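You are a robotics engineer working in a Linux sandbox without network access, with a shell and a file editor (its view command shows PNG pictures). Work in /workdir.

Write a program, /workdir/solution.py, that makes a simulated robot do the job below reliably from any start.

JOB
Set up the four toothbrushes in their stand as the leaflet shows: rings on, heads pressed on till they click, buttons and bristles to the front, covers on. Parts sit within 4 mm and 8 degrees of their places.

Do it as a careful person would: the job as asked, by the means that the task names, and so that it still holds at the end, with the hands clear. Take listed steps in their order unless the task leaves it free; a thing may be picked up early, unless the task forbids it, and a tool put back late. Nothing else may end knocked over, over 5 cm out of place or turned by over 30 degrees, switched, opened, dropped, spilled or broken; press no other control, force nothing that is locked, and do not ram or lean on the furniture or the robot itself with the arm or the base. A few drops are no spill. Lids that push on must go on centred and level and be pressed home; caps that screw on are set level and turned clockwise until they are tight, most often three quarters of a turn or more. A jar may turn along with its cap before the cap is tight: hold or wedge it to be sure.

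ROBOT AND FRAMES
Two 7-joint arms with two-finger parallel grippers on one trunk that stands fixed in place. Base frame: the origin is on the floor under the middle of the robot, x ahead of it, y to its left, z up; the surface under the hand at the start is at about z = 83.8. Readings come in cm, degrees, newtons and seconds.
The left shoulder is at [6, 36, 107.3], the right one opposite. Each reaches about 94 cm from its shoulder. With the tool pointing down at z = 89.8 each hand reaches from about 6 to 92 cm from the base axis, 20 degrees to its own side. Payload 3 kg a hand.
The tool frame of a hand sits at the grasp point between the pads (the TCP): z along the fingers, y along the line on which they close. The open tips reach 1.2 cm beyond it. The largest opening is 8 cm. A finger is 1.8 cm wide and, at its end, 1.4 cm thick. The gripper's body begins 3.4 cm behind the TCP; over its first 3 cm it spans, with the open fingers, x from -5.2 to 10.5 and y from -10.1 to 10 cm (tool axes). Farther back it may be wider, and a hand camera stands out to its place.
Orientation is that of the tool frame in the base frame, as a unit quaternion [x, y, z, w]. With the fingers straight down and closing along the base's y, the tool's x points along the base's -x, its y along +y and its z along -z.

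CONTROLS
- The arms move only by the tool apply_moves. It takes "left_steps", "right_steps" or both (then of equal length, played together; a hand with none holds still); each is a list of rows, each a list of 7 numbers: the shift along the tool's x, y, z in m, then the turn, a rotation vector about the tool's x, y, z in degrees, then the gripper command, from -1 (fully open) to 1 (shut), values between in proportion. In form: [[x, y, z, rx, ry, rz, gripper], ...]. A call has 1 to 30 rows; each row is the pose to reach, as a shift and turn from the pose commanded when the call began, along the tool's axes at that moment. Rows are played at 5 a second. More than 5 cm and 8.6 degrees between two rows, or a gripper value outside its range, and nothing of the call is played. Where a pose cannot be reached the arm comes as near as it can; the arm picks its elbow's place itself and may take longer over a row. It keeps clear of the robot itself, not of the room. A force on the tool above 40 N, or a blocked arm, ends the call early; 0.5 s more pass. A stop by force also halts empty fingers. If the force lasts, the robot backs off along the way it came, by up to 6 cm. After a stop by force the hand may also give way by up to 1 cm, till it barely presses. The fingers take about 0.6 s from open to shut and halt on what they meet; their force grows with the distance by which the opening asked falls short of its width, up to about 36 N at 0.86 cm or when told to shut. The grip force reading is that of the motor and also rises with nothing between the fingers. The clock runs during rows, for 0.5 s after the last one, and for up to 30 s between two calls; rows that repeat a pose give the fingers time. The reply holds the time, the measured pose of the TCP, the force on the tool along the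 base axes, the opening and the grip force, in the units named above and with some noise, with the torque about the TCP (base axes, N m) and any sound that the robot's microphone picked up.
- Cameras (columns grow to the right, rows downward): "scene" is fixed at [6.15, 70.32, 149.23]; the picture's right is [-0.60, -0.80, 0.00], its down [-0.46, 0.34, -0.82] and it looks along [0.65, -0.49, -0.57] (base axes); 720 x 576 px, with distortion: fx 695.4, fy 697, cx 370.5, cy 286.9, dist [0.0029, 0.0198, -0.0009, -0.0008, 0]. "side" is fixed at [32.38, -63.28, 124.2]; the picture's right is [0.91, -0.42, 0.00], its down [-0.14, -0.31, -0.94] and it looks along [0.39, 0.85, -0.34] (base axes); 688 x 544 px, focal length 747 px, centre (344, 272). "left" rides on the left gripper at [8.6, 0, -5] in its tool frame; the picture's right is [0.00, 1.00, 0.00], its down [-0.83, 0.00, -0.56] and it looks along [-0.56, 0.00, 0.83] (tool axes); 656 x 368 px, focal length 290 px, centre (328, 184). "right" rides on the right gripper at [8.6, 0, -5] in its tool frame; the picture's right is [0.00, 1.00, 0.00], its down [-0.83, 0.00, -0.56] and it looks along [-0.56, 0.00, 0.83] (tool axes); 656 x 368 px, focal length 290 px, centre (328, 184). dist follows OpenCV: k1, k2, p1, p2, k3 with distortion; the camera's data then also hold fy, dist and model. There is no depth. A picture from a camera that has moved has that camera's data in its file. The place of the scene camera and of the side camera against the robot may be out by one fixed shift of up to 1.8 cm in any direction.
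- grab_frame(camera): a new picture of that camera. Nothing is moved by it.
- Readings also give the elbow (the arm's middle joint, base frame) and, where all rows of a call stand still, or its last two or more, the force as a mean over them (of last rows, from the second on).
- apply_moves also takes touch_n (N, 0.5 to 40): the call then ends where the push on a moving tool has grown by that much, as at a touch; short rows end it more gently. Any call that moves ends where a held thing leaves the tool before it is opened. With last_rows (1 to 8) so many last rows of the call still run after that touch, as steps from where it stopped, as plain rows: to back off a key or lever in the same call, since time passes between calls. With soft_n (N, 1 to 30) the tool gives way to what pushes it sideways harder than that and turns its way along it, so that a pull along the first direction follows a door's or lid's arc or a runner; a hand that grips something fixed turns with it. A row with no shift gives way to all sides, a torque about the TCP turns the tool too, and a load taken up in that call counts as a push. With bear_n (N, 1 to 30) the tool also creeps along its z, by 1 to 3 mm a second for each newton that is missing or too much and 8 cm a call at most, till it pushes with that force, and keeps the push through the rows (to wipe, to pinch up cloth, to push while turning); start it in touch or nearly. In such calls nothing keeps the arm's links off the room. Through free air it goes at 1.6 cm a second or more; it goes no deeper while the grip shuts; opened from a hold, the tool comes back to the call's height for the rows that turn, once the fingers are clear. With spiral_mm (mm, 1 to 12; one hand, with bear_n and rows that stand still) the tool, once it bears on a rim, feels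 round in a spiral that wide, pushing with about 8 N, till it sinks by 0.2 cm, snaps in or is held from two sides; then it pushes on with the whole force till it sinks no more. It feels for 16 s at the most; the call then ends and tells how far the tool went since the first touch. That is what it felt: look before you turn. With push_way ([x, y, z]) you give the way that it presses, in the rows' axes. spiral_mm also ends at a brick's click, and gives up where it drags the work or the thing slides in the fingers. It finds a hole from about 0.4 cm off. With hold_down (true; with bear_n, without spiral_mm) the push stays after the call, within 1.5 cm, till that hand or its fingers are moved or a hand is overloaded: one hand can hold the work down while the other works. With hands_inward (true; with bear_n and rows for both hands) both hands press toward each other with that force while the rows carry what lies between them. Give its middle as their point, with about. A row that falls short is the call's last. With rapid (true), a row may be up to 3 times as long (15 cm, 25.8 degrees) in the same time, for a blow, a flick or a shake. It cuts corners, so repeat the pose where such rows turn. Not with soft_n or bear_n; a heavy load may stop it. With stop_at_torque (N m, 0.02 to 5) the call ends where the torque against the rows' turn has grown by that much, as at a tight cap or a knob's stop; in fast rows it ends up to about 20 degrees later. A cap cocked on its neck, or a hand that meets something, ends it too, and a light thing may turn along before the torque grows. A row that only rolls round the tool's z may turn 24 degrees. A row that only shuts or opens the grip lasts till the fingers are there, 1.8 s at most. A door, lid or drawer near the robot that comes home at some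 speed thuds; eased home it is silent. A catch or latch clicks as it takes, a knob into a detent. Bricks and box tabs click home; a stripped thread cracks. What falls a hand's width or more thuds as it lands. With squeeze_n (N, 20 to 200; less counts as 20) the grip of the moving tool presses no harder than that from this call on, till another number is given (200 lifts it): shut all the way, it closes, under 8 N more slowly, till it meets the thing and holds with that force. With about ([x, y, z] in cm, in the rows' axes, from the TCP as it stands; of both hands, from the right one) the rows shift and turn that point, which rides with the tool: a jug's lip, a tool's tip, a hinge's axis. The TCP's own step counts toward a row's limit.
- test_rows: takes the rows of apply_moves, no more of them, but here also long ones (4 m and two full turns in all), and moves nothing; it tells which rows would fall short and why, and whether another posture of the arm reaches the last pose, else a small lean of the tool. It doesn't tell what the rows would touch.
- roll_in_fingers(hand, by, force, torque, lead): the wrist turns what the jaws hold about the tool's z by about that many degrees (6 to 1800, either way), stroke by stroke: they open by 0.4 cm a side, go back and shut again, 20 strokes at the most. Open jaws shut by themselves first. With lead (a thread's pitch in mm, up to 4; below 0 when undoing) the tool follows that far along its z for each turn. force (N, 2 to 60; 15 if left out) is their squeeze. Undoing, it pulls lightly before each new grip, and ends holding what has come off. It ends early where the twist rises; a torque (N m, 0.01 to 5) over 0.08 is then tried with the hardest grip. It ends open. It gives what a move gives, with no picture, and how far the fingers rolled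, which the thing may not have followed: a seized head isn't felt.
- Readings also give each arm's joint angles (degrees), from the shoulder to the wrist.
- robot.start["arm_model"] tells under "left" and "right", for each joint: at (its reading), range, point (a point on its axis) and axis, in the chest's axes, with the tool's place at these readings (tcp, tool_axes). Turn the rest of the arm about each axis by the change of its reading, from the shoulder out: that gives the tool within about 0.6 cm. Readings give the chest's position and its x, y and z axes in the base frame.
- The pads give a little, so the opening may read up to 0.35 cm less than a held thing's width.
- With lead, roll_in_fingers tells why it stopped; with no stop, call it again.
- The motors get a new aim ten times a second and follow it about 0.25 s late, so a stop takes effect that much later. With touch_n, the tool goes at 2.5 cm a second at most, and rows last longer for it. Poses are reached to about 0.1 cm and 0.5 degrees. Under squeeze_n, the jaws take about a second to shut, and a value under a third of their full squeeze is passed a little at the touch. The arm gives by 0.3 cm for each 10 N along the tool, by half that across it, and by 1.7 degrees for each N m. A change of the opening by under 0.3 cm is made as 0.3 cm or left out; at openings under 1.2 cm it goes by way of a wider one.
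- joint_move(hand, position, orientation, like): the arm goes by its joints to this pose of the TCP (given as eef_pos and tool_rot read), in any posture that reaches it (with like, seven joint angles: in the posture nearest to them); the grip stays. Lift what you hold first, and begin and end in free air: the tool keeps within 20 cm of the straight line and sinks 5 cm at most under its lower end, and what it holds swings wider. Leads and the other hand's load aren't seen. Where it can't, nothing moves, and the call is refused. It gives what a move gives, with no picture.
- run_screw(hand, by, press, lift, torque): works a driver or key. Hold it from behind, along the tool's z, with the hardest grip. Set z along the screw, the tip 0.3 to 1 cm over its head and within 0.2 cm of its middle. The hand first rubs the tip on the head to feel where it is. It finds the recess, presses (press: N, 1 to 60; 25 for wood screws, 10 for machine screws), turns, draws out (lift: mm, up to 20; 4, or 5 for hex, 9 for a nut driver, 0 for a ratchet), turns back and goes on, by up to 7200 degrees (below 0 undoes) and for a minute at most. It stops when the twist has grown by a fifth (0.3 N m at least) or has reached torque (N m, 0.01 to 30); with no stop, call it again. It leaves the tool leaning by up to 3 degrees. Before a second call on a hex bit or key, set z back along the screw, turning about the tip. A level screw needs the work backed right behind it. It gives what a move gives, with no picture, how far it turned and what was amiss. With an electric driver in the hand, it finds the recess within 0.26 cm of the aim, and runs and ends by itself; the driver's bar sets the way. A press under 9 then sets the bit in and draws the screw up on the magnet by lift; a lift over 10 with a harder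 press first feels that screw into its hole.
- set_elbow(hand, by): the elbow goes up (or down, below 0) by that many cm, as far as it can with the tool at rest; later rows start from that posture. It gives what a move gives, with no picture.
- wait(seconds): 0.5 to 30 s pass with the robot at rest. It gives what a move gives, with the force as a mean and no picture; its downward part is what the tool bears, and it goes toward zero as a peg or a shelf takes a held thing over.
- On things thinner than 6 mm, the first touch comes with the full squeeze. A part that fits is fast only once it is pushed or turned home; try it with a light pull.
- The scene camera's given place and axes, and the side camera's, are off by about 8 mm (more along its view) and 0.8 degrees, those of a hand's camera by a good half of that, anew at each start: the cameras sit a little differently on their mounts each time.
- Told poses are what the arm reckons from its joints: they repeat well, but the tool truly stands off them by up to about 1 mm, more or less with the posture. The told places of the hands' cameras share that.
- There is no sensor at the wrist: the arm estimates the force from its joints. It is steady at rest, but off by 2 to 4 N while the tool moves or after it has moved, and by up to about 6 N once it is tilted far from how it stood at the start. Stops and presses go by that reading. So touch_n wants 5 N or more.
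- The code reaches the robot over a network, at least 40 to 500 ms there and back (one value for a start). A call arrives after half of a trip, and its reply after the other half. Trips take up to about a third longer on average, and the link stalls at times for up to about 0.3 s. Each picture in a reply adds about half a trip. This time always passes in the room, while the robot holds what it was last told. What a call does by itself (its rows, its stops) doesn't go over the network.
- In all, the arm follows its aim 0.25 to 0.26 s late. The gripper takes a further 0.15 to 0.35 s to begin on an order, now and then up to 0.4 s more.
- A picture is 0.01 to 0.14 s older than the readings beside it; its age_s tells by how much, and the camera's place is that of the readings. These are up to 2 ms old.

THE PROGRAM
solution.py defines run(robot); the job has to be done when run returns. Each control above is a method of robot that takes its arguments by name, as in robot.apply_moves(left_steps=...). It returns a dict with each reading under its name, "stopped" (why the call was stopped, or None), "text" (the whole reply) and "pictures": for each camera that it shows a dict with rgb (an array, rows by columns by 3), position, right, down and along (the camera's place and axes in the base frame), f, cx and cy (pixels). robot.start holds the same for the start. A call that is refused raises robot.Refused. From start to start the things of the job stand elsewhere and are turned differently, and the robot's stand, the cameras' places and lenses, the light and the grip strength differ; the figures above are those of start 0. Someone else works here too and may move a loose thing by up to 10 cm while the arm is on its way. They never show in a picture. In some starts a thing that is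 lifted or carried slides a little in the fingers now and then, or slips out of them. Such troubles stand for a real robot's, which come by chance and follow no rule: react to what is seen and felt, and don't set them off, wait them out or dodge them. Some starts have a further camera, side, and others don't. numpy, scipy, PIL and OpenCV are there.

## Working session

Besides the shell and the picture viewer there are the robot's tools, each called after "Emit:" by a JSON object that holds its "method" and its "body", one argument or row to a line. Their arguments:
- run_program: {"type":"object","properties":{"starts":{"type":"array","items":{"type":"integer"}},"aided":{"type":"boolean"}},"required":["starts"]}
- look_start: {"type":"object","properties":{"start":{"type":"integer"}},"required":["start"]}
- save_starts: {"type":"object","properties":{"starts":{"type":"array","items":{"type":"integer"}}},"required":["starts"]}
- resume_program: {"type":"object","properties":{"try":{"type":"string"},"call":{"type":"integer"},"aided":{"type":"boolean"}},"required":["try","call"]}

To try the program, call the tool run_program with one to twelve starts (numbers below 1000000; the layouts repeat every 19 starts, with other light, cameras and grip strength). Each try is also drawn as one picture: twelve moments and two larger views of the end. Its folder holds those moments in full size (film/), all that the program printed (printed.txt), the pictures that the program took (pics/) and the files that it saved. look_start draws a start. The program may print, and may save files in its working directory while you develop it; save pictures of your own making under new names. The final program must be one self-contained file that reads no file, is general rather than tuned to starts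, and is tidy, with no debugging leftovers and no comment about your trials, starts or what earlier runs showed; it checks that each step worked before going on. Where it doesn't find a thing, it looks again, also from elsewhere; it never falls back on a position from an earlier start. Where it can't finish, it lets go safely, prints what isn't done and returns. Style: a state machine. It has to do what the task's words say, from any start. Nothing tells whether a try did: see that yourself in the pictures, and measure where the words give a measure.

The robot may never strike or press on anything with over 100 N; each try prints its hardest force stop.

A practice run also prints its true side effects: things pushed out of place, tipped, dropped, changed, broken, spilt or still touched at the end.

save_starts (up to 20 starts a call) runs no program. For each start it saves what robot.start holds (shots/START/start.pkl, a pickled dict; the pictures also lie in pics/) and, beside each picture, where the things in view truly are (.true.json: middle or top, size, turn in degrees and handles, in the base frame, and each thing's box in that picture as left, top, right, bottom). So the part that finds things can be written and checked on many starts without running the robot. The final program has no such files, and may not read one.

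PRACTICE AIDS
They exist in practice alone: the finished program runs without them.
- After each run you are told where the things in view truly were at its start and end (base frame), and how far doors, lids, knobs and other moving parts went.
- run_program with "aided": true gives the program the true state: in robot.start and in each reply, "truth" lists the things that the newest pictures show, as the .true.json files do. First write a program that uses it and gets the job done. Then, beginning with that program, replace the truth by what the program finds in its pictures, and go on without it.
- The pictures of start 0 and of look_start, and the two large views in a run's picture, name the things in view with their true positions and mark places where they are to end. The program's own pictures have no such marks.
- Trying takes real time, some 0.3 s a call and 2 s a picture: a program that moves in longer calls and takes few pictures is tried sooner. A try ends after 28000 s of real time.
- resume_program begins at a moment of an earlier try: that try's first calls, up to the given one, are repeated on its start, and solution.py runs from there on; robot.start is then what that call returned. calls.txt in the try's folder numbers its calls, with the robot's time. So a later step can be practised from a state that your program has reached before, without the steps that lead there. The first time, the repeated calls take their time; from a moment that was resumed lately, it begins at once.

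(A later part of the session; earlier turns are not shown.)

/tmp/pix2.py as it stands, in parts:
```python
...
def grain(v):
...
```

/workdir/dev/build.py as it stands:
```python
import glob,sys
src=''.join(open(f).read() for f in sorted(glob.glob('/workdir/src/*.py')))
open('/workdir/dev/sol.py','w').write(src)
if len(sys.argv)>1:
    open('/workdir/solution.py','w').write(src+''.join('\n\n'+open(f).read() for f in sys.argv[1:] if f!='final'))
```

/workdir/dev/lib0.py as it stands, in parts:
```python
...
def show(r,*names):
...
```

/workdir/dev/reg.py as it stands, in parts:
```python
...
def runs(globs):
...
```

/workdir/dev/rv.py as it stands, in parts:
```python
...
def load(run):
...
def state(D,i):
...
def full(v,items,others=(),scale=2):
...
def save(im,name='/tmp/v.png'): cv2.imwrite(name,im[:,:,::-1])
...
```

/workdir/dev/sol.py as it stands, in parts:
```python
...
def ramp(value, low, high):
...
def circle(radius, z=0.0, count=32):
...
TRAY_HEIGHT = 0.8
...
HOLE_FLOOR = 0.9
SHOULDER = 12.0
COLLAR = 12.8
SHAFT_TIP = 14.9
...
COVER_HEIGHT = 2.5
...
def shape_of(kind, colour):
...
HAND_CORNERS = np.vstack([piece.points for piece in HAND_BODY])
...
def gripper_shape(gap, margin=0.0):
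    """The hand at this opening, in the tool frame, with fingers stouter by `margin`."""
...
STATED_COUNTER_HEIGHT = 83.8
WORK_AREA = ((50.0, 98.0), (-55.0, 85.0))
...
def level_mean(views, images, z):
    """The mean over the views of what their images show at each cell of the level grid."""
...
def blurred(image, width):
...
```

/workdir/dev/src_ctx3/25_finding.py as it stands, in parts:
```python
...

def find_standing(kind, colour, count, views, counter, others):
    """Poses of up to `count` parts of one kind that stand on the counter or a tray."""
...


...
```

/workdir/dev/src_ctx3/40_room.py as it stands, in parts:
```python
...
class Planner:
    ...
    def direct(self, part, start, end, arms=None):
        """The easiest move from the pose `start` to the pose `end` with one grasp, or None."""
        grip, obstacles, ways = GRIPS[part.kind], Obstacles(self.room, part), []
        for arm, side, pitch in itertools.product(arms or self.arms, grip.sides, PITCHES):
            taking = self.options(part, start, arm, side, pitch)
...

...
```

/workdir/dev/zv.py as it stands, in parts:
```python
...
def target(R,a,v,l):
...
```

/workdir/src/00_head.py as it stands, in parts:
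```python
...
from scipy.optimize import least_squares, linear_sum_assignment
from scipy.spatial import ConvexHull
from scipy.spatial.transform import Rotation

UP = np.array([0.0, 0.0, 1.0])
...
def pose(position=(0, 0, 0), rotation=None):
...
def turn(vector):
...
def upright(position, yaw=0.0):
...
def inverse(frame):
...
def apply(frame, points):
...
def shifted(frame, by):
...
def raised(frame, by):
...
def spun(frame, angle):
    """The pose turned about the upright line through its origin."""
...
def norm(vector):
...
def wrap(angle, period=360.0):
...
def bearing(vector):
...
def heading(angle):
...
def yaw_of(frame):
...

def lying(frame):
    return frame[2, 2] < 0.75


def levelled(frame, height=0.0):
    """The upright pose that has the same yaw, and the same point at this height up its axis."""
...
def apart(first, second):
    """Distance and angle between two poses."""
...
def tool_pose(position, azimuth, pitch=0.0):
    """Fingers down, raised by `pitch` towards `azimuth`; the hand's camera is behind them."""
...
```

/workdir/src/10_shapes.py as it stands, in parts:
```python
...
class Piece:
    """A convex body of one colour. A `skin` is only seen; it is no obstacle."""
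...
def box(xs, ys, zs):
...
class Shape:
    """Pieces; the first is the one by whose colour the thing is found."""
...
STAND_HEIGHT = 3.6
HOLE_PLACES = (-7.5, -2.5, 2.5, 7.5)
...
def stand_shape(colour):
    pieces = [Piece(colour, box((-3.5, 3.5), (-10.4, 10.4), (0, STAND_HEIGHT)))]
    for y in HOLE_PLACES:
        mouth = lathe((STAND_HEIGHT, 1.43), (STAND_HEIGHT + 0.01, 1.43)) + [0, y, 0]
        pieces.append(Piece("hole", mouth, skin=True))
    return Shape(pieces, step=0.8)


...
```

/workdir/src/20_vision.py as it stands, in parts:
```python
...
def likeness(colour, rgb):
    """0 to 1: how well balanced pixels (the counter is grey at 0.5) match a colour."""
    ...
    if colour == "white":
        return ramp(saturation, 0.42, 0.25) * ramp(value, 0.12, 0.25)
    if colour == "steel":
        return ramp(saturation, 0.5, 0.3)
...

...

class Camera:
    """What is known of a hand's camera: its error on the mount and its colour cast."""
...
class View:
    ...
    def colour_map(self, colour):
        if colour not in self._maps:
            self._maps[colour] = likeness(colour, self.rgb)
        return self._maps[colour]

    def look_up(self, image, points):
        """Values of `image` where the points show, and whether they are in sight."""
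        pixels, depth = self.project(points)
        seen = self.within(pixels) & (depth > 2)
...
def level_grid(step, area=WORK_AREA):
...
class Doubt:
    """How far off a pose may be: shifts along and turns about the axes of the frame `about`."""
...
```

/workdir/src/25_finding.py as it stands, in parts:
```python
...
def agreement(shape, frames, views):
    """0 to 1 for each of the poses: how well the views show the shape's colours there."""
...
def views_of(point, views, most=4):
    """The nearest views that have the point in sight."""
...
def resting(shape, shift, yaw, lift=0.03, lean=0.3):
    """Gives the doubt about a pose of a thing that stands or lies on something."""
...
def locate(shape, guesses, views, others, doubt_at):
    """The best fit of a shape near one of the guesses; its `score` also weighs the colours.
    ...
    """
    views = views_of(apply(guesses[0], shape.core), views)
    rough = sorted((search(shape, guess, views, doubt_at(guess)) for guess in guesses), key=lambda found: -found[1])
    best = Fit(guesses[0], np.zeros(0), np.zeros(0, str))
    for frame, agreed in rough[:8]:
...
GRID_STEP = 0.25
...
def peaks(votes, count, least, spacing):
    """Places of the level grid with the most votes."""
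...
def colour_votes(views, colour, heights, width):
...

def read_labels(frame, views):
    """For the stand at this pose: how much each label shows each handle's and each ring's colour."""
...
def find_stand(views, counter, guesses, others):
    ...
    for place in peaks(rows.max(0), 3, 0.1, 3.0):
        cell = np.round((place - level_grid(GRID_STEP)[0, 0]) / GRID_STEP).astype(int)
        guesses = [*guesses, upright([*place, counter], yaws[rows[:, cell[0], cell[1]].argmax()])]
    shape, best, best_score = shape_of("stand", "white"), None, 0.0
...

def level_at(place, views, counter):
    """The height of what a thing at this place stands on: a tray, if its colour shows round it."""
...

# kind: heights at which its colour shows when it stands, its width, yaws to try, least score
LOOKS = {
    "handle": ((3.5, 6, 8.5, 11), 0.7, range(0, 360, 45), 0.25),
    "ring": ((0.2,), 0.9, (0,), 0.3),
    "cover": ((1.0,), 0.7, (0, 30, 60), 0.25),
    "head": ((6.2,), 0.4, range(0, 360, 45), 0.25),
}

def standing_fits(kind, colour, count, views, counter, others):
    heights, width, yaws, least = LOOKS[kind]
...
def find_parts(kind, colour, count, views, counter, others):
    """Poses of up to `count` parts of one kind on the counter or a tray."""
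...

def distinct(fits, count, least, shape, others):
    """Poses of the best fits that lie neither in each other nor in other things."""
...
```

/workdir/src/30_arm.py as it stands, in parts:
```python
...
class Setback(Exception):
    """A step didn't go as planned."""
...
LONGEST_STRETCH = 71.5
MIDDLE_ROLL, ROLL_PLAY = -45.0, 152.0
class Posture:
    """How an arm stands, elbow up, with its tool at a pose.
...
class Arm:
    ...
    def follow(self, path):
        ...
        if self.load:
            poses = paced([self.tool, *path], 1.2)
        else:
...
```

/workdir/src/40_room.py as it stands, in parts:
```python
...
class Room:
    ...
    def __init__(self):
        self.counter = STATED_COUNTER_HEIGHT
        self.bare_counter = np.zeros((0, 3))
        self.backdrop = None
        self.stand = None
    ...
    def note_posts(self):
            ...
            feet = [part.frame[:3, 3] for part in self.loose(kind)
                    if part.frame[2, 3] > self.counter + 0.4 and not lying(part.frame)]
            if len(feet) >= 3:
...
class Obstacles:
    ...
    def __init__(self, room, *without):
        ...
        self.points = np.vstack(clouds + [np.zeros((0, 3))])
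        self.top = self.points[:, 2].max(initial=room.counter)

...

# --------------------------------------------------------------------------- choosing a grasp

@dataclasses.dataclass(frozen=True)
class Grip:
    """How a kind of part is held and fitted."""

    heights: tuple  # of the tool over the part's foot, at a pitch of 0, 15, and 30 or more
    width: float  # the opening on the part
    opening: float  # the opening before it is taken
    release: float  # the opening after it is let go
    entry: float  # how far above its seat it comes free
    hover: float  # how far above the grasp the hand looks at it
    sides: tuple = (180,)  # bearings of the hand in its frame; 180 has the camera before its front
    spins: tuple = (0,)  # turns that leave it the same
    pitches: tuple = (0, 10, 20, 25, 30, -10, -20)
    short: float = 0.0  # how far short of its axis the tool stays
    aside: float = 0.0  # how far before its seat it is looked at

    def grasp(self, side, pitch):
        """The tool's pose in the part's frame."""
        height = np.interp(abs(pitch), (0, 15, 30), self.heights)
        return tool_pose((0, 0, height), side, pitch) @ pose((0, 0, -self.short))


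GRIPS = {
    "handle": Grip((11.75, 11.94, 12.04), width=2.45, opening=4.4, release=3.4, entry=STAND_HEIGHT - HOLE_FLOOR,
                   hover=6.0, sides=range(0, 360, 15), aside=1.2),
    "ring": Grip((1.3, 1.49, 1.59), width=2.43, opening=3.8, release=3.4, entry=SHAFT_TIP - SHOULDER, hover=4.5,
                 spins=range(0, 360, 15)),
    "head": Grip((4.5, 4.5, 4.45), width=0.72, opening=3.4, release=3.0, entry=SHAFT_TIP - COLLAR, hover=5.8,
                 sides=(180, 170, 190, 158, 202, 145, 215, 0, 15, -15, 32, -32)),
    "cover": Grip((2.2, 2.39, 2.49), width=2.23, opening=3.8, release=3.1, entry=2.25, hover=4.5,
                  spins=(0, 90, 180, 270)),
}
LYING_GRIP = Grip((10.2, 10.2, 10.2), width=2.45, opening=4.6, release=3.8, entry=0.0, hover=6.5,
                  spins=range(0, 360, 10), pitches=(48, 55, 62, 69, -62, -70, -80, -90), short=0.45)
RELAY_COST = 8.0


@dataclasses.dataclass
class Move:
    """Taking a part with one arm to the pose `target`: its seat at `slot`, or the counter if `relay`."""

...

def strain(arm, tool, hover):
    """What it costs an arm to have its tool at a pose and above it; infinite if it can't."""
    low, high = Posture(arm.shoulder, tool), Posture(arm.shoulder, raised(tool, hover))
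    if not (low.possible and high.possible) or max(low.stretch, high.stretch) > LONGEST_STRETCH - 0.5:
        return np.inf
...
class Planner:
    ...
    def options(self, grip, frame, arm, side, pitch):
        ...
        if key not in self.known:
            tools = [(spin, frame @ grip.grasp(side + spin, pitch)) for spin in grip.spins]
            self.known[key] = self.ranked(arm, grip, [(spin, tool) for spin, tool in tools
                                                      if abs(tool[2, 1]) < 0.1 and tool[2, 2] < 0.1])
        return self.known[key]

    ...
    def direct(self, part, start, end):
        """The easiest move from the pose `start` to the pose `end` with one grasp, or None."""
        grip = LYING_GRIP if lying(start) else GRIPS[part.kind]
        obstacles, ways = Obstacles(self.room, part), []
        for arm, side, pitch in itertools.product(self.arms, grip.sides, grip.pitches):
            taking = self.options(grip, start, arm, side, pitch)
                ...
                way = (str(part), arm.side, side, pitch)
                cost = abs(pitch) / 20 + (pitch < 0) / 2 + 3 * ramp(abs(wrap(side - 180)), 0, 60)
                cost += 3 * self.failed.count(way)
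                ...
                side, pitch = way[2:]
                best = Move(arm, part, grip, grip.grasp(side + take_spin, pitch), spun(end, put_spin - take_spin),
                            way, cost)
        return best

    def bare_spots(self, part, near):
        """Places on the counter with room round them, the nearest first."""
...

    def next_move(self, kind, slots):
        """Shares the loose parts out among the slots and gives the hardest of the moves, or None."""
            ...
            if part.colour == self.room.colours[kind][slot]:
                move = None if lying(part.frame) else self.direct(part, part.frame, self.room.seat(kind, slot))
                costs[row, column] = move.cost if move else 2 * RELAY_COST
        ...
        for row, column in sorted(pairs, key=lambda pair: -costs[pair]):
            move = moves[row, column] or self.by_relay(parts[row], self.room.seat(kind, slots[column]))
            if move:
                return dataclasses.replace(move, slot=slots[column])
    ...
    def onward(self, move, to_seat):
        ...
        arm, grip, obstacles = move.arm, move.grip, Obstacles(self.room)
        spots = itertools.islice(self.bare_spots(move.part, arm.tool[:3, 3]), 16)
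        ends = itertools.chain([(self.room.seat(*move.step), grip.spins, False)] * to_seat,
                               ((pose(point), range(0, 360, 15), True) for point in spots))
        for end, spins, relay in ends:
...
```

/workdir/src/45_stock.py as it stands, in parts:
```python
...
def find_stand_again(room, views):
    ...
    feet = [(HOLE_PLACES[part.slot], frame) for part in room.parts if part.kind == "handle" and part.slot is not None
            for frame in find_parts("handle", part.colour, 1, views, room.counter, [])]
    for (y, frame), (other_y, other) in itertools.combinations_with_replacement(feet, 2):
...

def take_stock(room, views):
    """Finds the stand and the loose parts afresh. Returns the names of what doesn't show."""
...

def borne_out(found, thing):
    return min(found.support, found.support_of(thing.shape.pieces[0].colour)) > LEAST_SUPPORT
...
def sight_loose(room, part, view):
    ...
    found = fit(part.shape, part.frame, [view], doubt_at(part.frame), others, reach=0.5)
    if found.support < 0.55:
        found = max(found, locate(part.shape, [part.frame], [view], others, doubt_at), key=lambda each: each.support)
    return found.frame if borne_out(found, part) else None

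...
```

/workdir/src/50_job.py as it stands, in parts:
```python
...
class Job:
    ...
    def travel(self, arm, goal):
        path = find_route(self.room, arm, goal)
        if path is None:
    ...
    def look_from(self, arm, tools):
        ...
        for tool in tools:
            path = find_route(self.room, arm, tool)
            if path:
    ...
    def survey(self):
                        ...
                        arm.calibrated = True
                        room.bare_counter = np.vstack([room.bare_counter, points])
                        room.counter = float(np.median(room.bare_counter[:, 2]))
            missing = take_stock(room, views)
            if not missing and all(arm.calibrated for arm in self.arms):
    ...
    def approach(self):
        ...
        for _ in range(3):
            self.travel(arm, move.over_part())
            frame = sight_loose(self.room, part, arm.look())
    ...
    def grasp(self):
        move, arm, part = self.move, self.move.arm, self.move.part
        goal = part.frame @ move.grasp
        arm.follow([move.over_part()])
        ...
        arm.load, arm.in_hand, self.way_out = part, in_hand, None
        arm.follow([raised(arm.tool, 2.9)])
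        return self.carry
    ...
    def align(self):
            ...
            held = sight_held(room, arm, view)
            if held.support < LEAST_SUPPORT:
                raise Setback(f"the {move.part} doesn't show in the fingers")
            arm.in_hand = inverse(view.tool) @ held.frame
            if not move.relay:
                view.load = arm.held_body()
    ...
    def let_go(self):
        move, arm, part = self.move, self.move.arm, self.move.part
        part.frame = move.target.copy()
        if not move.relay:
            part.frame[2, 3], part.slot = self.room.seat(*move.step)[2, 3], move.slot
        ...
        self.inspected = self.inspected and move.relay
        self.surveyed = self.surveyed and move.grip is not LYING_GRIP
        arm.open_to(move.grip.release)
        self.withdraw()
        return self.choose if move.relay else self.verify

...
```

View /tmp/v.png

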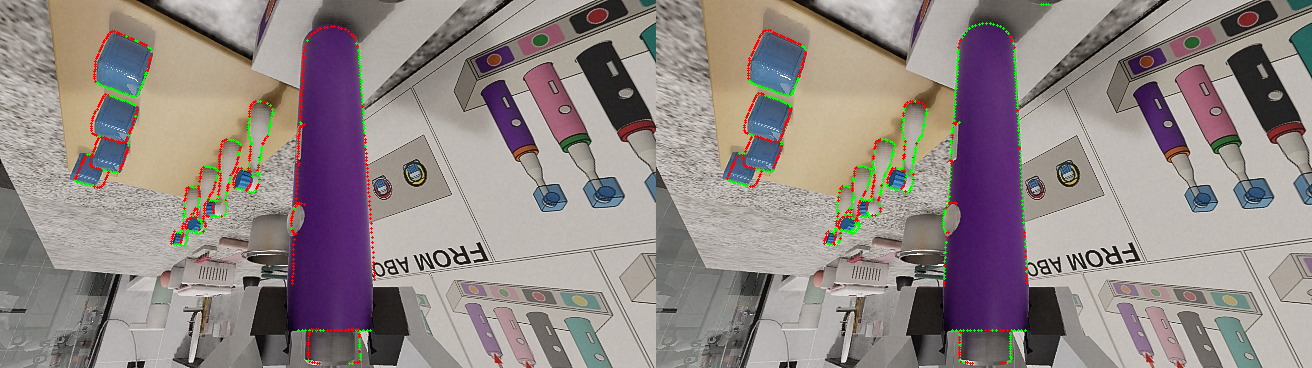

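```bash
cd /workdir && export OMP_NUM_THREADS=1 && cp -r src dev/src_ctx4 && python3 - <<'E'
p='src/10_shapes.py'; s=open(p).read()
s=s.replace('''    pieces = [Piece(colour, box((-3.5, 3.5), (-10.4, 10.4), (0, STAND_HEIGHT)))]
''','''    pieces = [Piece(colour, box((-3.5, 3.5), (y - 2.9, y + 2.9), (0, STAND_HEIGHT))) for y in HOLE_PLACES]
''')
s=s.replace('''    return Shape(pieces, step=0.8)
''','''    shape = Shape(pieces, step=0.8)
    shape.core = shape.middle
    return shape
''')
open(p,'w').write(s)
p='src/20_vision.py'; s=open(p).read()
s=s.replace('''        return ramp(saturation, 0.42, 0.25) * ramp(value, 0.12, 0.25)
''','''        return ramp(saturation, 0.40, 0.22) * ramp(value, 0.12, 0.25)
    if colour == "counter":
        return ramp(saturation, 0.2, 0.1)
''')
s=s.replace('''class Camera:''','''def grain(rgb):
    """How speckled a picture is round each pixel. The counter has about 0.025, smooth things 0.005."""
    light = cv2.GaussianBlur(rgb.mean(2), (0, 0), 0.7)
    return cv2.blur(np.abs(light - cv2.GaussianBlur(light, (0, 0), 1.2)), (3, 3)) / (light + 0.05)


class Camera:''')
s=s.replace('''            self._maps[colour] = likeness(colour, self.rgb)
''','''            self._maps[colour] = likeness(colour, self.rgb)
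            if colour == "white":
                self._maps[colour] *= ramp(grain(self.rgb), 0.018, 0.009)
            if colour == "counter":
                self._maps[colour] *= ramp(grain(self.rgb), 0.006, 0.012)
''')
open(p,'w').write(s)
E
python3 dev/build.py; cat > /tmp/tm.py <<'E'
import sys; sys.path.insert(0,'/workdir/dev')
from reg import *
ims=[]
for name,D in runs(['016_start3','016_start4','016_start7','016_start9','020_start13','020_start2']):
    V=[state(D,i)[2] for i in range(12)]
    c=blurred(level_mean(V,[v.colour_map('counter') for v in V],83.8),.4); t=blurred(level_mean(V,[v.colour_map('tray') for v in V],84.6),.3)
    im=np.dstack([t,c,((c>.45)&(t<.2))*.6]); im=(np.clip(im,0,1)*255).astype(np.uint8)
    for p in D['bare']: im[int((p[0]-50)*4),int((p[1]+55)*4)]=255
    ims.append(im[::-1,::-1].copy())
im=np.vstack([np.hstack(ims[i:i+2]) for i in range(0,6,2)]); save(cv2.resize(im,None,fx=1.3,fy=1.3))
E
python3 /tmp/tm.py
```

```text
(no output)
```

View /tmp/v.png

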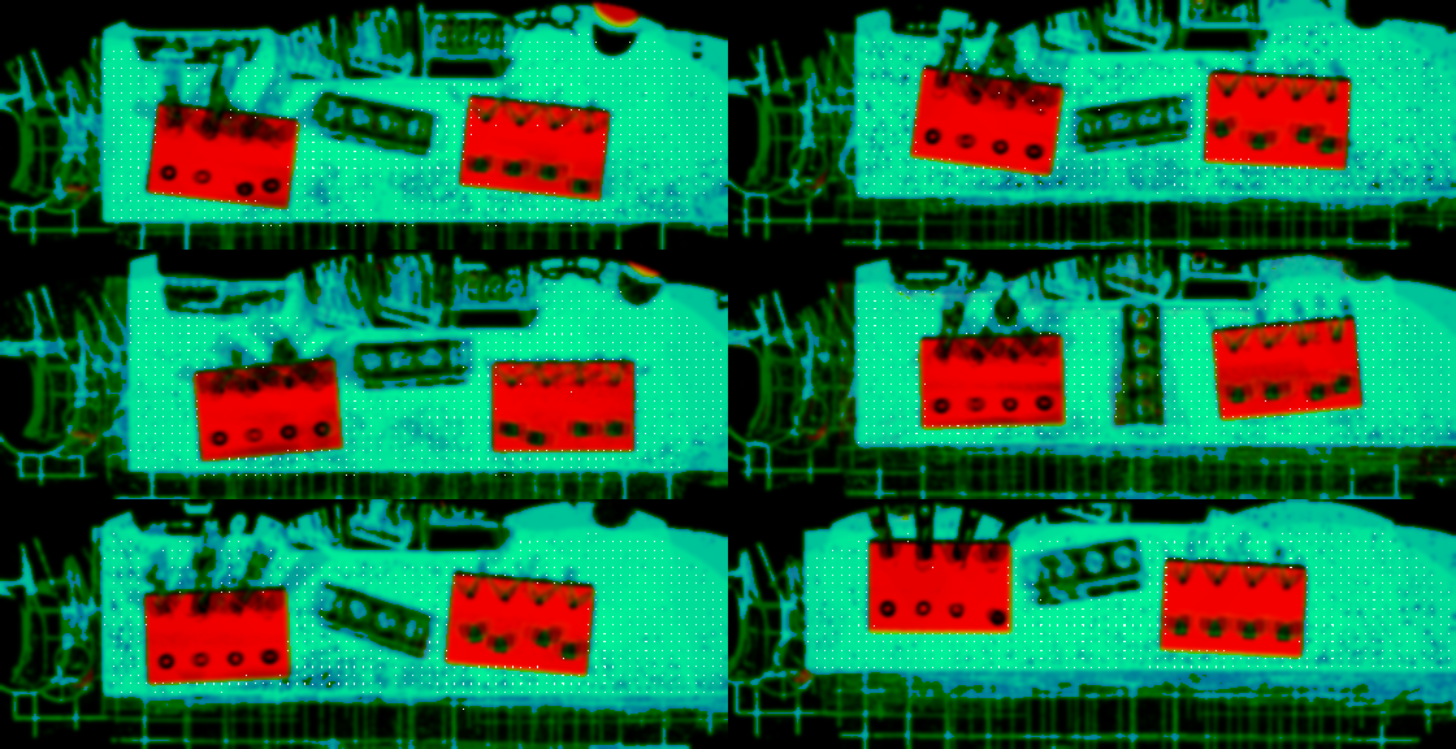

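```bash
cd /workdir && export OMP_NUM_THREADS=1 && python3 - <<'E'
def sub(p,a,b,n=1):
    s=open(p).read(); assert s.count(a)>=1,(p,a); open(p,'w').write(s.replace(a,b) if n==0 else s.replace(a,b,n))
def cut(p,a,b,new):
    s=open(p).read(); i=s.index(a); j=s.index(b,i) if b else len(s); open(p,'w').write(s[:i]+new+s[j:])
p='src/00_head.py'
sub(p,'from scipy.spatial import ConvexHull\n','from scipy.sparse import coo_matrix, csgraph\nfrom scipy.spatial import ConvexHull, KDTree\n')
sub(p,'def lying(frame):','def fallen(frame):')

p='src/25_finding.py'
sub(p,'''    views = views_of(apply(guesses[0], shape.core), views)
    rough =''','''    views = views_of(apply(guesses[0], shape.core), views)
    guesses = [guesses[index] for index in np.argsort(-agreement(shape, np.array(guesses), views))[:12]]
    rough =''')
sub(p,'''def read_labels(''','''def distances(mask):
    """For each cell of the level grid, how far it is inside the mask."""
    return cv2.distanceTransform(mask.astype(np.uint8), cv2.DIST_L2, 5) * GRID_STEP


def cell_of(points):
    grid = level_grid(GRID_STEP)
    cells = np.round((np.asarray(points)[..., :2] - grid[0, 0]) / GRID_STEP).astype(int)
    return tuple(np.moveaxis(np.clip(cells, 0, np.array(grid.shape[:2]) - 1), -1, 0))


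class Ground:
    """The counter: its height, the x of its front edge, where it is bare and where trays lie on it."""

    def __init__(self):
        self.points = np.zeros((0, 3))
        self.height = STATED_COUNTER_HEIGHT
        self.edge = WORK_AREA[0][0]
        self.off_tray = self.bare = np.zeros(level_grid(GRID_STEP).shape[:2])

    def add_points(self, points):
        self.points = np.vstack([self.points, points])
        self.height = float(np.median(self.points[:, 2]))
        self.edge = np.percentile(self.points[:, 0], 1.5) - 0.5

    def map_out(self, views):
        def shown(colour, z):
            share = blurred(level_mean(views, [view.colour_map(colour) for view in views], z), 0.4)
            return (share > 0.45) & (level_grid(GRID_STEP)[..., 0] > self.edge)

        trays = np.zeros(self.bare.shape, np.uint8)
        patches = shown("tray", self.height + TRAY_HEIGHT).astype(np.uint8)
        for contour in cv2.findContours(patches, cv2.RETR_EXTERNAL, cv2.CHAIN_APPROX_SIMPLE)[0]:
            if cv2.contourArea(contour) * GRID_STEP ** 2 > 40:
                cv2.fillConvexPoly(trays, cv2.convexHull(contour), 1)
        self.off_tray = distances(trays == 0)
        self.bare = distances(shown("counter", self.height) & (trays == 0))

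    def level(self, points, margin=0.0):
        """The height of the ground at points; that of a tray if one lies within the margin."""
        return self.height + TRAY_HEIGHT * (self.off_tray[cell_of(points)] <= margin)

    def under(self, points, margin):
        """How far the ground lies under the lowest of the points."""
        return (points[:, 2] - self.level(points, margin)).min()


def read_labels(''')
sub(p,'''        cell = np.round((place - level_grid(GRID_STEP)[0, 0]) / GRID_STEP).astype(int)
        guesses = [*guesses, upright([*place, counter], yaws[rows[:, cell[0], cell[1]].argmax()])]''','''        guesses = [*guesses, upright([*place, counter], yaws[rows.argmax(0)[cell_of(place)]])]''')
cut(p,'def level_at(','# kind: heights at which','')
cut(p,'def standing_fits(','def distinct(','''def turned_round(shape, frame, yaws):
    """The pose turned by each of the angles about the upright line through the shape's core."""
    about = pose(apply(frame, shape.core))
    return [spun(about, yaw) @ inverse(about) @ frame for yaw in yaws]


def standing_fits(kind, colour, count, views, ground, others):
    heights, width, yaws, least = LOOKS[kind]
    shape, fits = shape_of(kind, colour), []
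    votes = colour_votes(views, colour, ground.height + TRAY_HEIGHT + np.array(heights), width)
    for place in peaks(votes, count + 5, 0.06, 2.0):
        guess = pose([*place, ground.level(place)] - shape.core * [1, 1, 0])
        fits.append(locate(shape, turned_round(shape, guess, yaws), views, others, resting(shape, 0.4, 15)))
        if len(distinct(fits, count, 1.6 * least, shape, others)) == count:
            break
    return fits


def laid(shape, place, direction, roll, ground):
    """The pose of a part that lies with its core over a place and its top towards a direction."""
    frames = []
    for tilt in range(78, 103):
        frame = upright([*place, 0], direction) @ pose(rotation=turn((0, tilt, 0)) @ turn(UP * roll)) @ pose(-shape.core)
        frames.append(raised(frame, -ground.under(apply(frame, shape.corners), 0)))
    return min(frames, key=lambda frame: apply(frame, (0, 0, shape.middle[2]))[2])


def lying_handle_guesses(shape, views, ground):
    """A handle that has fallen over shows as a stripe of its colour."""
    grid = level_grid(GRID_STEP)
    for level in (ground.height + 1.7, ground.height + 3.2):
        votes = np.maximum(colour_votes(views, shape.pieces[0].colour, [level], 0.6), 0)
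        for middle in peaks(blurred(votes, 2.0), 3, 0.03, 8.0):
            for _ in range(3):
                near = norm(grid - middle) < 7
                middle = np.average(grid[near], axis=0, weights=votes[near] ** 2 + 1e-9)
            along = np.linalg.eigh(np.cov(grid[near].T, aweights=votes[near] ** 2 + 1e-9))[1][:, 1]
            frames = [laid(shape, middle, bearing(way), roll, ground) for way in (along, -along)
                      for roll in range(0, 360, 90)]
            yield [raised(frame, max(0.0, level - 0.8 - apply(frame, shape.core)[2])) for frame in frames]


def lying_head_guesses(shape, views, ground, others):
    votes = colour_votes(views, "bristle", [ground.height + 1.4], 0.4)
    for place in peaks(votes, 10, 0.06, 2.0):
        point = np.array([[*place, ground.height + 1.4]])
        if all(body.distance(apply(inverse(frame), point)) > 0.3 for body, frame in others):
            yield [laid(shape, place, direction, roll, ground) for direction in range(0, 360, 15)
                   for roll in range(0, 360, 90)]


def lying_doubt(shape, shift, lift, swing):
    """Gives the doubt about a pose of a part that lies on its side."""
    return lambda frame: Doubt(frame @ pose(shape.core), (lift, lift, shift), (swing, swing, 12))


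def find_standing(kind, colour, count, views, ground, others):
    """Poses of up to `count` parts of one kind that stand on the counter or a tray."""
    fits = standing_fits(kind, colour, count, views, ground, others)
    return distinct(fits, count, LOOKS[kind][3], shape_of(kind, colour), others)


def find_lying(kind, colour, count, views, ground, others):
    """Poses of up to `count` handles or heads that have fallen over."""
    shape = shape_of(kind, colour)
    places = (lying_handle_guesses(shape, views, ground) if kind == "handle"
              else lying_head_guesses(shape, views, ground, others))
    fits = [locate(shape, guesses, views, others, resting(shape, 0.5, 6, lift=0.3, lean=5)) for guesses in places]
    return distinct(fits, count, LOOKS[kind][3], shape, others)


''')
cut(p,'def lying_doubt(','def find_standing(','')

p='src/40_room.py'
sub(p,'''        self.counter = STATED_COUNTER_HEIGHT
        self.bare_counter = np.zeros((0, 3))
''','''        self.ground = Ground()
''')
sub(p,"part.frame[2, 3] > self.counter + 0.4 and not lying(part.frame)","part.frame[2, 3] > self.ground.height + 0.4 and not fallen(part.frame)")
cut(p,'        self.top = self.points','# --------------------------------------------------------------------------- choosing','''        self.top = self.points[:, 2].max(initial=room.ground.height)

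    def from_walls(self, points):
        """Distances of the points from the leaflet and what stands beside and behind it."""
        if self.room.backdrop is None:
            return np.full(len(points), np.inf)
        (normal, offset), counter = self.room.backdrop, self.room.ground.height
        heights = np.where(points[:, 2] < counter + 12, np.minimum(points[:, 2], counter + 6), points[:, 2])
        return points[:, :2] @ normal[:2] + heights * normal[2] + offset

    def from_arm(self, arm, tool, gap):
        """Least distance from an arm with its tool at a pose; below 0 if it can't get there."""
        posture, hand, ground = Posture(arm.shoulder, tool), gripper_shape(round(gap, 1)), self.room.ground
        if not posture.possible:
            return -1.0
        near, corners = self.points[norm(self.points - apply(tool, (0, 0, -5))) < 15], apply(tool, hand.corners)
        return min(hand.distance(apply(inverse(tool), near)), posture.distance(self.points[::12]) - 1,
                   self.from_walls(corners).min() - 1, ground.under(corners, 0.4) + 0.35,
                   ground.under(apply(tool, HAND_CORNERS), 2.5) - 0.4)

    def from_load(self, shape, frame):
        near = self.points[norm(self.points - apply(frame, shape.middle)) < 10]
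        corners = apply(frame, shape.corners)
        return min(shape.distance(apply(inverse(frame), near)), self.from_walls(corners).min(),
                   self.room.ground.under(corners, 1.0) + 0.2)

    def in_passing(self, arm, tool):
        """The room that an arm would have with its tool at this pose. Its load may pass closer to things."""
        least = self.from_arm(arm, tool, arm.span)
        return min(least, self.from_load(arm.load.shape, tool @ arm.in_hand) + 0.6) if arm.load else least


# --------------------------------------------------------------------------- routes

CLEARANCE = 1.3


def stations(first, second):
    """Poses from one to the other, near enough together to check the way by them."""
    distance, angle = apart(first, second)
    return [between(first, second, share) for share in np.linspace(0, 1, int(distance / 1.2 + angle / 6) + 2)]


def cheapest_way(costs, first, last):
    """The numbers of the cells along the cheapest way over a map of costs."""
    number = np.arange(costs.size).reshape(costs.shape)
    links = ((number[:-1], number[1:], 1.0), (number[:, :-1], number[:, 1:], 1.0),
             (number[:-1, :-1], number[1:, 1:], 1.41), (number[:-1, 1:], number[1:, :-1], 1.41))
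    heres, theres, lengths = np.hstack([[a.ravel(), b.ravel(), np.full(a.size, length)] for a, b, length in links])
    heres, theres = heres.astype(int), theres.astype(int)
    graph = coo_matrix((lengths * (costs.flat[heres] + costs.flat[theres]), (heres, theres)), (costs.size,) * 2)
    onward = csgraph.dijkstra(graph, directed=False, indices=last, return_predecessors=True)[1]
    way = [first]
    while way[-1] != last:
        way.append(onward[way[-1]])
    return way


class Route:
    """Finds poses by which a hand gets to `goal`."""

    def __init__(self, room, arm, goal):
        self.room = room
        self.arm = arm
        self.start, self.goal = arm.tool, goal
        self.obstacles = Obstacles(room)
        self.ends = [(end[:3, 3], 0.7 * min(CLEARANCE, self.obstacles.in_passing(arm, end)) - 0.1)
                     for end in (self.start, goal)]

    def find(self):
        """The poses, or None if there is no way."""
        if apart(self.start, self.goal)[0] < 3 and self.passable([self.goal]):
            return [self.goal]
        ways = itertools.chain([self.low_way()] if self.arm.load else [], self.high_ways())
        return next((path for path in ways if self.passable(path)), None)

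    def shortfall(self, tool):
        """How much room is lacking at a pose. Less is asked near ends that have less."""
        asked = min(CLEARANCE, *(slack + 0.2 * norm(tool[:3, 3] - end) for end, slack in self.ends))
        return asked - self.obstacles.in_passing(self.arm, tool)

    def passable(self, path):
        poses = [tool for first, second in zip([self.start, *path], path) for tool in stations(first, second)[1:]]
        return all(self.shortfall(tool) < 0.2 for tool in np.random.default_rng(0).permutation(poses))

    def high_ways(self):
        """Up, across and down. An empty hand crosses over everything."""
        arm, backs = self.arm, (0, 4.5, -4.5, 9, 14)
        lowest = max(self.start[2, 3], self.goal[2, 3], 0 if arm.load else self.obstacles.top + 3.5)
        ways = itertools.product((0, 0.8, 2, 5, 9, 13, 17), backs, backs, (False, True))
        for rise, *backs, unwind in sorted(ways, key=lambda way: way[0] + 0.4 * norm(way[1:3]) + 8 * way[3]):
            path = [pose([end[0, 3] - back, end[1, 3], lowest + rise], end[:3, :3])
                    for end, back in zip((self.start, self.goal), backs)]
            if unwind:
                middle = (path[0][:3, 3] + path[1][:3, 3]) / 2
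                path.insert(1, tool_pose(middle, bearing(middle - arm.shoulder) - arm.sign * MIDDLE_ROLL))
            yield [*path, self.goal]

    def lane(self):
        """Points, seen from above, along a way over free ground and away from the counter's edge."""
        grid, ground, points = level_grid(1.0), self.room.ground, self.obstacles.points
        cells, size = grid.reshape(-1, 2), self.arm.load.shape.corners.max(0)
        ends = np.array([self.start[:2, 3], self.goal[:2, 3]])
        reach = norm(cells - self.arm.shoulder[:2]) - norm(ends - self.arm.shoulder[:2]).max()
        walls = self.obstacles.from_walls(np.column_stack([cells, np.full(len(cells), ground.height)]))
        costs = (1 + 3 * ramp(cells[:, 0] - ground.edge, size[2] + 5, 0) + 20 * ramp(walls, 8, 4) + 20 * ramp(reach, 0, 3)
                 + 5 * ramp(KDTree(points[:, :2]).query(cells)[0], size[1] + 2.2, size[1] + 0.6)
                 + 8 * ramp(KDTree(points[points[:, 2] > ground.height + 5, :2]).query(cells)[0], 4.5, 2.0))
        way = cells[cheapest_way(costs.reshape(grid.shape[:2]), *norm(cells - ends[:, None]).argmin(1))]
        way = np.vstack([ends[0], way[1:-1], ends[1]])
        for _ in range(3):
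            way[1:-1] = (way[:-2] + 2 * way[1:-1] + way[2:]) / 4
        return way

    def low_way(self):
        """Along the lane and as low as there is room, so that a load that slips has not far to fall."""
        lane = self.lane()
        run = np.cumsum([0, *norm(np.diff(lane, axis=0))])
        length = max(run[-1], apart(self.start, self.goal)[1] / 5, 2.0)
        shares, poses = np.linspace(0, 1, math.ceil(length) + 1), []
        for share in shares:
            tool = between(self.start, self.goal, share)
            if 0 < share < 1:
                tool[:2, 3] = [np.interp(share * run[-1], run, column) for column in lane.T]
                tool[2, 3] -= self.room.ground.under(apply(tool @ self.arm.in_hand, self.arm.load.shape.corners), 1.0)
                while (lacking := self.shortfall(tool)) > 0.02 and tool[2, 3] < self.obstacles.top + 18:
                    tool[2, 3] += max(lacking, 0.1)
            poses.append(tool)
        lows = np.array([tool[2, 3] for tool in poses])
        heights = (lows - 2.0 * np.maximum(np.abs(shares[:, None] - shares) * length - 1.05, 0)).max(1)
        return [*(raised(tool, height - tool[2, 3]) for tool, height in zip(poses, heights)), self.goal]


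''')
cut(p,'@dataclasses.dataclass(frozen=True)\nclass Grip','def strain(','''@dataclasses.dataclass(frozen=True)
class Grip:
    """How a kind of part is held and fitted."""

    heights: tuple  # of the tool over the part's foot, at a pitch of 0, 15, and 30 or more
    width: float  # the opening on the part
    opening: float  # the opening before it is taken
    release: float  # the opening after it is let go
    lift: float  # how far it has to rise to come free of its tray
    entry: float  # how far above its seat it comes free
    hover: float  # how far above the grasp the hand looks at it
    sides: tuple = (180,)  # bearings of the hand in its frame; 180 has the camera before its front
    spins: tuple = (0,)  # turns that leave it the same
    aside: float = 0.0  # how far before its seat it is looked at
    waist: float = 0.0  # where on its axis it is taken when it has fallen over
    swing: float = 90.0  # how far it then has to be tipped up

    def grasp(self, side, pitch):
        """The tool's pose in the part's frame."""
        return tool_pose((0, 0, np.interp(abs(pitch), (0, 15, 30), self.heights)), side, pitch)


GRIPS = {
    "handle": Grip((11.75, 11.94, 12.04), width=2.45, opening=4.4, release=3.4, lift=2.7, hover=6.0,
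                   entry=STAND_HEIGHT - HOLE_FLOOR, sides=range(0, 360, 15), aside=1.2, waist=10.4),
    "ring": Grip((1.3, 1.49, 1.59), width=2.43, opening=3.8, release=3.4, lift=1.9, hover=4.5,
                 entry=SHAFT_TIP - SHOULDER, spins=range(0, 360, 15)),
    "head": Grip((4.5, 4.5, 4.45), width=0.72, opening=3.4, release=3.0, lift=2.9, hover=5.8, entry=SHAFT_TIP - COLLAR,
                 sides=(180, 170, 190, 158, 202, 145, 215, 0, 15, -15, 32, -32), waist=4.3),
    "cover": Grip((2.2, 2.39, 2.49), width=2.23, opening=3.8, release=3.1, lift=1.5, hover=4.5, entry=2.25,
                  spins=(0, 90, 180, 270), waist=COVER_HEIGHT / 2, swing=74),
}
PITCHES = (0, 10, 20, 25, 30, 35, -10, -20)
FALLEN_PITCHES = (26, 22, 18, 12, 5, -30, -36, -42, -47)
RELAY_COST = 8.0


def footing(part):
    """The upright frame in which a part's grasp is given. A fallen part's has x towards its foot."""
    if not fallen(part.frame):
        return part.frame
    towards = part.frame[:3, 0] if part.frame[2, 2] < -0.75 else -part.frame[:3, 2]
    return upright(apply(part.frame, (0, 0, GRIPS[part.kind].waist)), bearing(towards))


@dataclasses.dataclass
class Move:
    """Taking a part with one arm to the pose `target`: its seat at `slot`, or the counter if `relay`."""

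    arm: Arm
    part: Thing
    grasp: np.ndarray
    target: np.ndarray
    way: tuple
    cost: float
    slot: int = 0
    relay: bool = False
    twists: int = 0

    @property
    def grip(self):
        return GRIPS[self.part.kind]

    @property
    def step(self):
        return self.part.kind, self.slot

    def at_part(self, above):
        return raised(footing(self.part) @ self.grasp, above)

    def at_target(self, above):
        """The tool's pose with the held part this far above its target."""
        return raised(self.target, above) @ inverse(self.arm.in_hand)

    def over_target(self):
        return self.at_target(0.8 + self.grip.entry * (not self.relay))

    def before_target(self):
        """Where the held part doesn't hide its seat, and shows against something else."""
        tool = self.over_target()
        return shifted(tool, heading(bearing(tool[:3, 1]) + 90) * self.grip.aside * (not self.relay))


''')
sub(p,"if not (low.possible and high.possible) or max(low.stretch, high.stretch) > LONGEST_STRETCH - 0.5:","if not (low.possible and high.possible) or max(low.stretch + 0.6, high.stretch + 0.2) > LONGEST_STRETCH:")
sub(p,'''            tools = [(spin, frame @ grip.grasp(side + spin, pitch)) for spin in grip.spins]
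            self.known[key] = self.ranked(arm, grip, [(spin, tool) for spin, tool in tools
                                                      if abs(tool[2, 1]) < 0.1 and tool[2, 2] < 0.1])
''','''            tools = [(spin, frame @ grip.grasp(side + spin, pitch)) for spin in grip.spins]
            self.known[key] = self.ranked(arm, grip, tools)
''')
sub(p,'''        grip = LYING_GRIP if lying(start) else GRIPS[part.kind]
        obstacles, ways = Obstacles(self.room, part), []
        for arm, side, pitch in itertools.product(self.arms, grip.sides, grip.pitches):''','''        grip, obstacles, ways = GRIPS[part.kind], Obstacles(self.room, part), []
        for arm, side, pitch in itertools.product(self.arms, grip.sides, PITCHES):''')
sub(p,"cost = abs(pitch) / 20 + (pitch < 0) / 2 + 3 * ramp(abs(wrap(side - 180)), 0, 60)","cost = abs(pitch) / 20 + (pitch < 0) / 2 + 2 * (pitch > 30) + 3 * ramp(abs(wrap(side - 180)), 0, 60)")
sub(p,'''Move(arm, part, grip, grip.grasp(side + take_spin, pitch), spun(end, put_spin - take_spin),
                            way, cost)''','''Move(arm, part, grip.grasp(side + take_spin, pitch), spun(end, put_spin - take_spin), way, cost)''')
cut(p,'    def bare_spots(','    def next_move(','''    def free_spots(self, part, near, count=16):
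        """(cost, point) of places with room round them: near a point, but not near the counter's edge."""
        ground, obstacles, spots = self.room.ground, Obstacles(self.room, part), []
        cells = level_grid(1.0).reshape(-1, 2)
        points = np.column_stack([cells, ground.level(cells)])
        flat = ground.level(cells[:, None] + circle(2.2, count=8)[:, :2]) == points[:, 2:]
        usable = flat.all(1) & ((ground.bare[cell_of(cells)] > 2) | (points[:, 2] > ground.height))
        usable &= (KDTree(obstacles.points[:, :2]).query(cells)[0] > 3.2) & (obstacles.from_walls(points) > 5)
        risks = 4 * ramp(cells[:, 0] - ground.edge, part.shape.corners[:, 2].max() + 3, 2)
        for index in sorted(np.flatnonzero(usable), key=lambda index: risks[index] + norm(points[index] - near) / 5):
            if len(spots) < count and all(norm(points[index] - spot) > 3.5 for _, spot in spots):
                spots.append((risks[index], points[index]))
        return spots

    def by_relay(self, part, seat):
        """A move that stands the part where a second one can take it to its seat, or None."""
        best, yaws = None, (180,) if part.kind == "ring" else range(90, 271, 30)
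        between_arms = (seat[:3, 3] + np.mean([arm.shoulder for arm in self.arms], axis=0) + [60, 0, 0]) / 2
        for risk, point in self.free_spots(part, between_arms * [1, 1, 0] + UP * self.room.ground.height):
            for yaw in yaws:
                spot = upright(point, yaw)
                second = self.direct(part, spot, seat)
                first = second and self.direct(part, part.frame, spot)
                if first and (best is None or first.cost + second.cost + risk < best.cost):
                    best = dataclasses.replace(first, cost=first.cost + second.cost + risk, relay=True)
            if best and best.cost < 7:
                break
        return best

    def fallen_grasps(self, part):
        """(cost, arm, way, tool pose, pitch) of the grasps of a fallen part; the hand leans towards its top."""
        grip, obstacles, base = GRIPS[part.kind], Obstacles(self.room, part), footing(part)
        place = [*base[:2, 3], max(base[2, 3] + 0.85 * (part.kind == "cover") + 0.3, self.room.ground.level(base[:3, 3]) + 1.62)]
        sides = grip.spins if part.frame[2, 2] < -0.75 else (0,)
        for arm, side, pitch in itertools.product(self.arms, sides, FALLEN_PITCHES):
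            tool, way = tool_pose(place, yaw_of(base) + side + 180 * (pitch < 0), pitch), (str(part), arm.side, side, pitch)
            cost, _ = self.first_clear(self.ranked(arm, grip, [(0, tool)]), obstacles, arm, grip, grip.opening)
            if cost < np.inf:
                yield cost + 3 * self.failed.count(way), arm, way, tool, pitch

    def stand_up(self, part):
        """A move that tips a fallen part up onto a free spot, or None. One that is upside down takes two."""
        grip, obstacles, best = GRIPS[part.kind], Obstacles(self.room, part), None
        spots = self.free_spots(part, part.place)
        for cost, arm, way, tool, pitch in sorted(self.fallen_grasps(part), key=lambda grasp: grasp[0]):
            in_hand = inverse(tool) @ part.frame
            tipped = tool_pose((0, 0, 0), 0, pitch - np.sign(pitch) * grip.swing) @ in_hand
            tipped = levelled(tipped) if grip.swing == 90 else tipped
            tipped[:3, 3] -= [*apply(tipped, part.shape.middle)[:2], apply(tipped, part.shape.corners)[:, 2].min()]
            for risk, point in spots:
                least = cost + risk + norm(point - part.place) / 10
                if best is None or least < best.cost:
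                    tools = [(yaw, upright(point, yaw) @ tipped @ inverse(in_hand)) for yaw in range(0, 360, 20)]
                    more, yaw = self.first_clear(self.ranked(arm, grip, tools), obstacles, arm, grip, grip.opening)
                    if least + more < (best.cost if best else np.inf):
                        best = Move(arm, part, inverse(footing(part)) @ tool, upright(point, yaw) @ tipped, way,
                                    least + more, relay=True)
        return best

''')
sub(p,"move = None if lying(part.frame) else","move = None if fallen(part.frame) else")
sub(p,'''            move = moves[row, column] or self.by_relay(parts[row], self.room.seat(kind, slots[column]))
''','''            part, seat = parts[row], self.room.seat(kind, slots[column])
            move = moves[row, column] or (self.stand_up(part) if fallen(part.frame) else self.by_relay(part, seat))
''')
sub(p,"        spots = itertools.islice(self.bare_spots(move.part, arm.tool[:3, 3]), 16)\n","        spots = self.free_spots(move.part, (arm.tool @ arm.in_hand)[:3, 3])\n")
sub(p,"for point in spots))","for _, point in spots))")

p='src/45_stock.py'
sub(p,'find_parts("handle", part.colour, 1, views, room.counter, [])','find_standing("handle", part.colour, 1, views, room.ground, [])')
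sub(p,'room.counter','room.ground.height',0)
sub(p,'lying(','fallen(',0)
cut(p,'def take_stock(','def borne_out(','''def lacking(room):
    """How many parts of each kind and colour are not accounted for."""
    wanted = collections.Counter((kind, colour) for kind in KINDS for colour in room.colours[kind])
    return wanted - collections.Counter((part.kind, part.colour) for part in room.parts)


def take_stock(room, views):
    """Finds the stand and the loose parts afresh. Returns the names of what doesn't show."""
    room.ground.map_out(views)
    room.parts = [part for part in room.parts if part.slot is not None]
    missing = [] if find_stand_again(room, views) else ["stand"]
    for find, kinds in ((find_standing, KINDS), (find_lying, ("handle", "head"))):
        for (kind, colour), count in lacking(room).items():
            if kind in kinds:
                frames = find(kind, colour, count, views, room.ground, room.bodies())
                room.parts += [Thing(kind, colour, frame) for frame in frames]
    room.note_posts()
    return missing + [str(Thing(kind, colour, None)) for kind, colour in lacking(room).elements()]


''')
sub(p,'''    if found.support < 0.55:
        found = max(found, locate(part.shape, [part.frame], [view], others, doubt_at), key=lambda each: each.support)
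    return found.frame if borne_out(found, part) else None''','''    if found.support < (0.55 if part.kind == "handle" else 0.7):
        yaws = (0,) if fallen(part.frame) or part.kind == "handle" else LOOKS[part.kind][2]
        again = locate(part.shape, turned_round(part.shape, part.frame, yaws), [view], others, doubt_at)
        found = max(found, again, key=lambda each: each.support)
    return found.frame if borne_out(found, part) else None''')

p='src/50_job.py'
sub(p,"path = find_route(self.room, arm, goal)","path = Route(self.room, arm, goal).find()")
sub(p,"path = find_route(self.room, arm, tool)","path = Route(self.room, arm, tool).find()")
sub(p,'''                        room.bare_counter = np.vstack([room.bare_counter, points])
                        room.counter = float(np.median(room.bare_counter[:, 2]))
''','''                        room.ground.add_points(points)
''')
sub(p,'room.counter','room.ground.height',0)
sub(p,'move.over_part()','move.at_part(move.grip.hover)',0)
sub(p,'goal = part.frame @ move.grasp','goal = move.at_part(0)')
sub(p,'raised(arm.tool, 2.9)','raised(arm.tool, move.grip.lift)')
sub(p,'''            if held.support < LEAST_SUPPORT:
                raise Setback(f"the {move.part} doesn't show in the fingers")
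            arm.in_hand = inverse(view.tool) @ held.frame
''','''            if held.support > LEAST_SUPPORT:
                arm.in_hand = inverse(view.tool) @ held.frame
            elif not fallen(move.part.frame):
                raise Setback(f"the {move.part} doesn't show in the fingers")
''')
sub(p,'''        part.frame = move.target.copy()
''','''        tipped_up, part.frame = fallen(part.frame), move.target.copy()
''')
sub(p,"self.surveyed and move.grip is not LYING_GRIP","self.surveyed and not tipped_up")
sub(p,"arm.open_to(move.grip.release)\n        self.withdraw()\n        return self.choose if","arm.open_to(move.grip.opening if tipped_up else move.grip.release)\n        self.withdraw()\n        return self.choose if")
p='src/30_arm.py'
sub(p,"poses = paced([self.tool, *path], 1.2)",'poses = paced([self.tool, *path], 1.1 if self.load.kind == "handle" else 1.8)')
E
grep -n "lying(\|LYING\|bare_counter\|room.counter\|find_route" src/*.py; python3 dev/build.py
```

```text
src/25_finding.py:269:def find_lying(kind, colour, count, views, ground, others):
```

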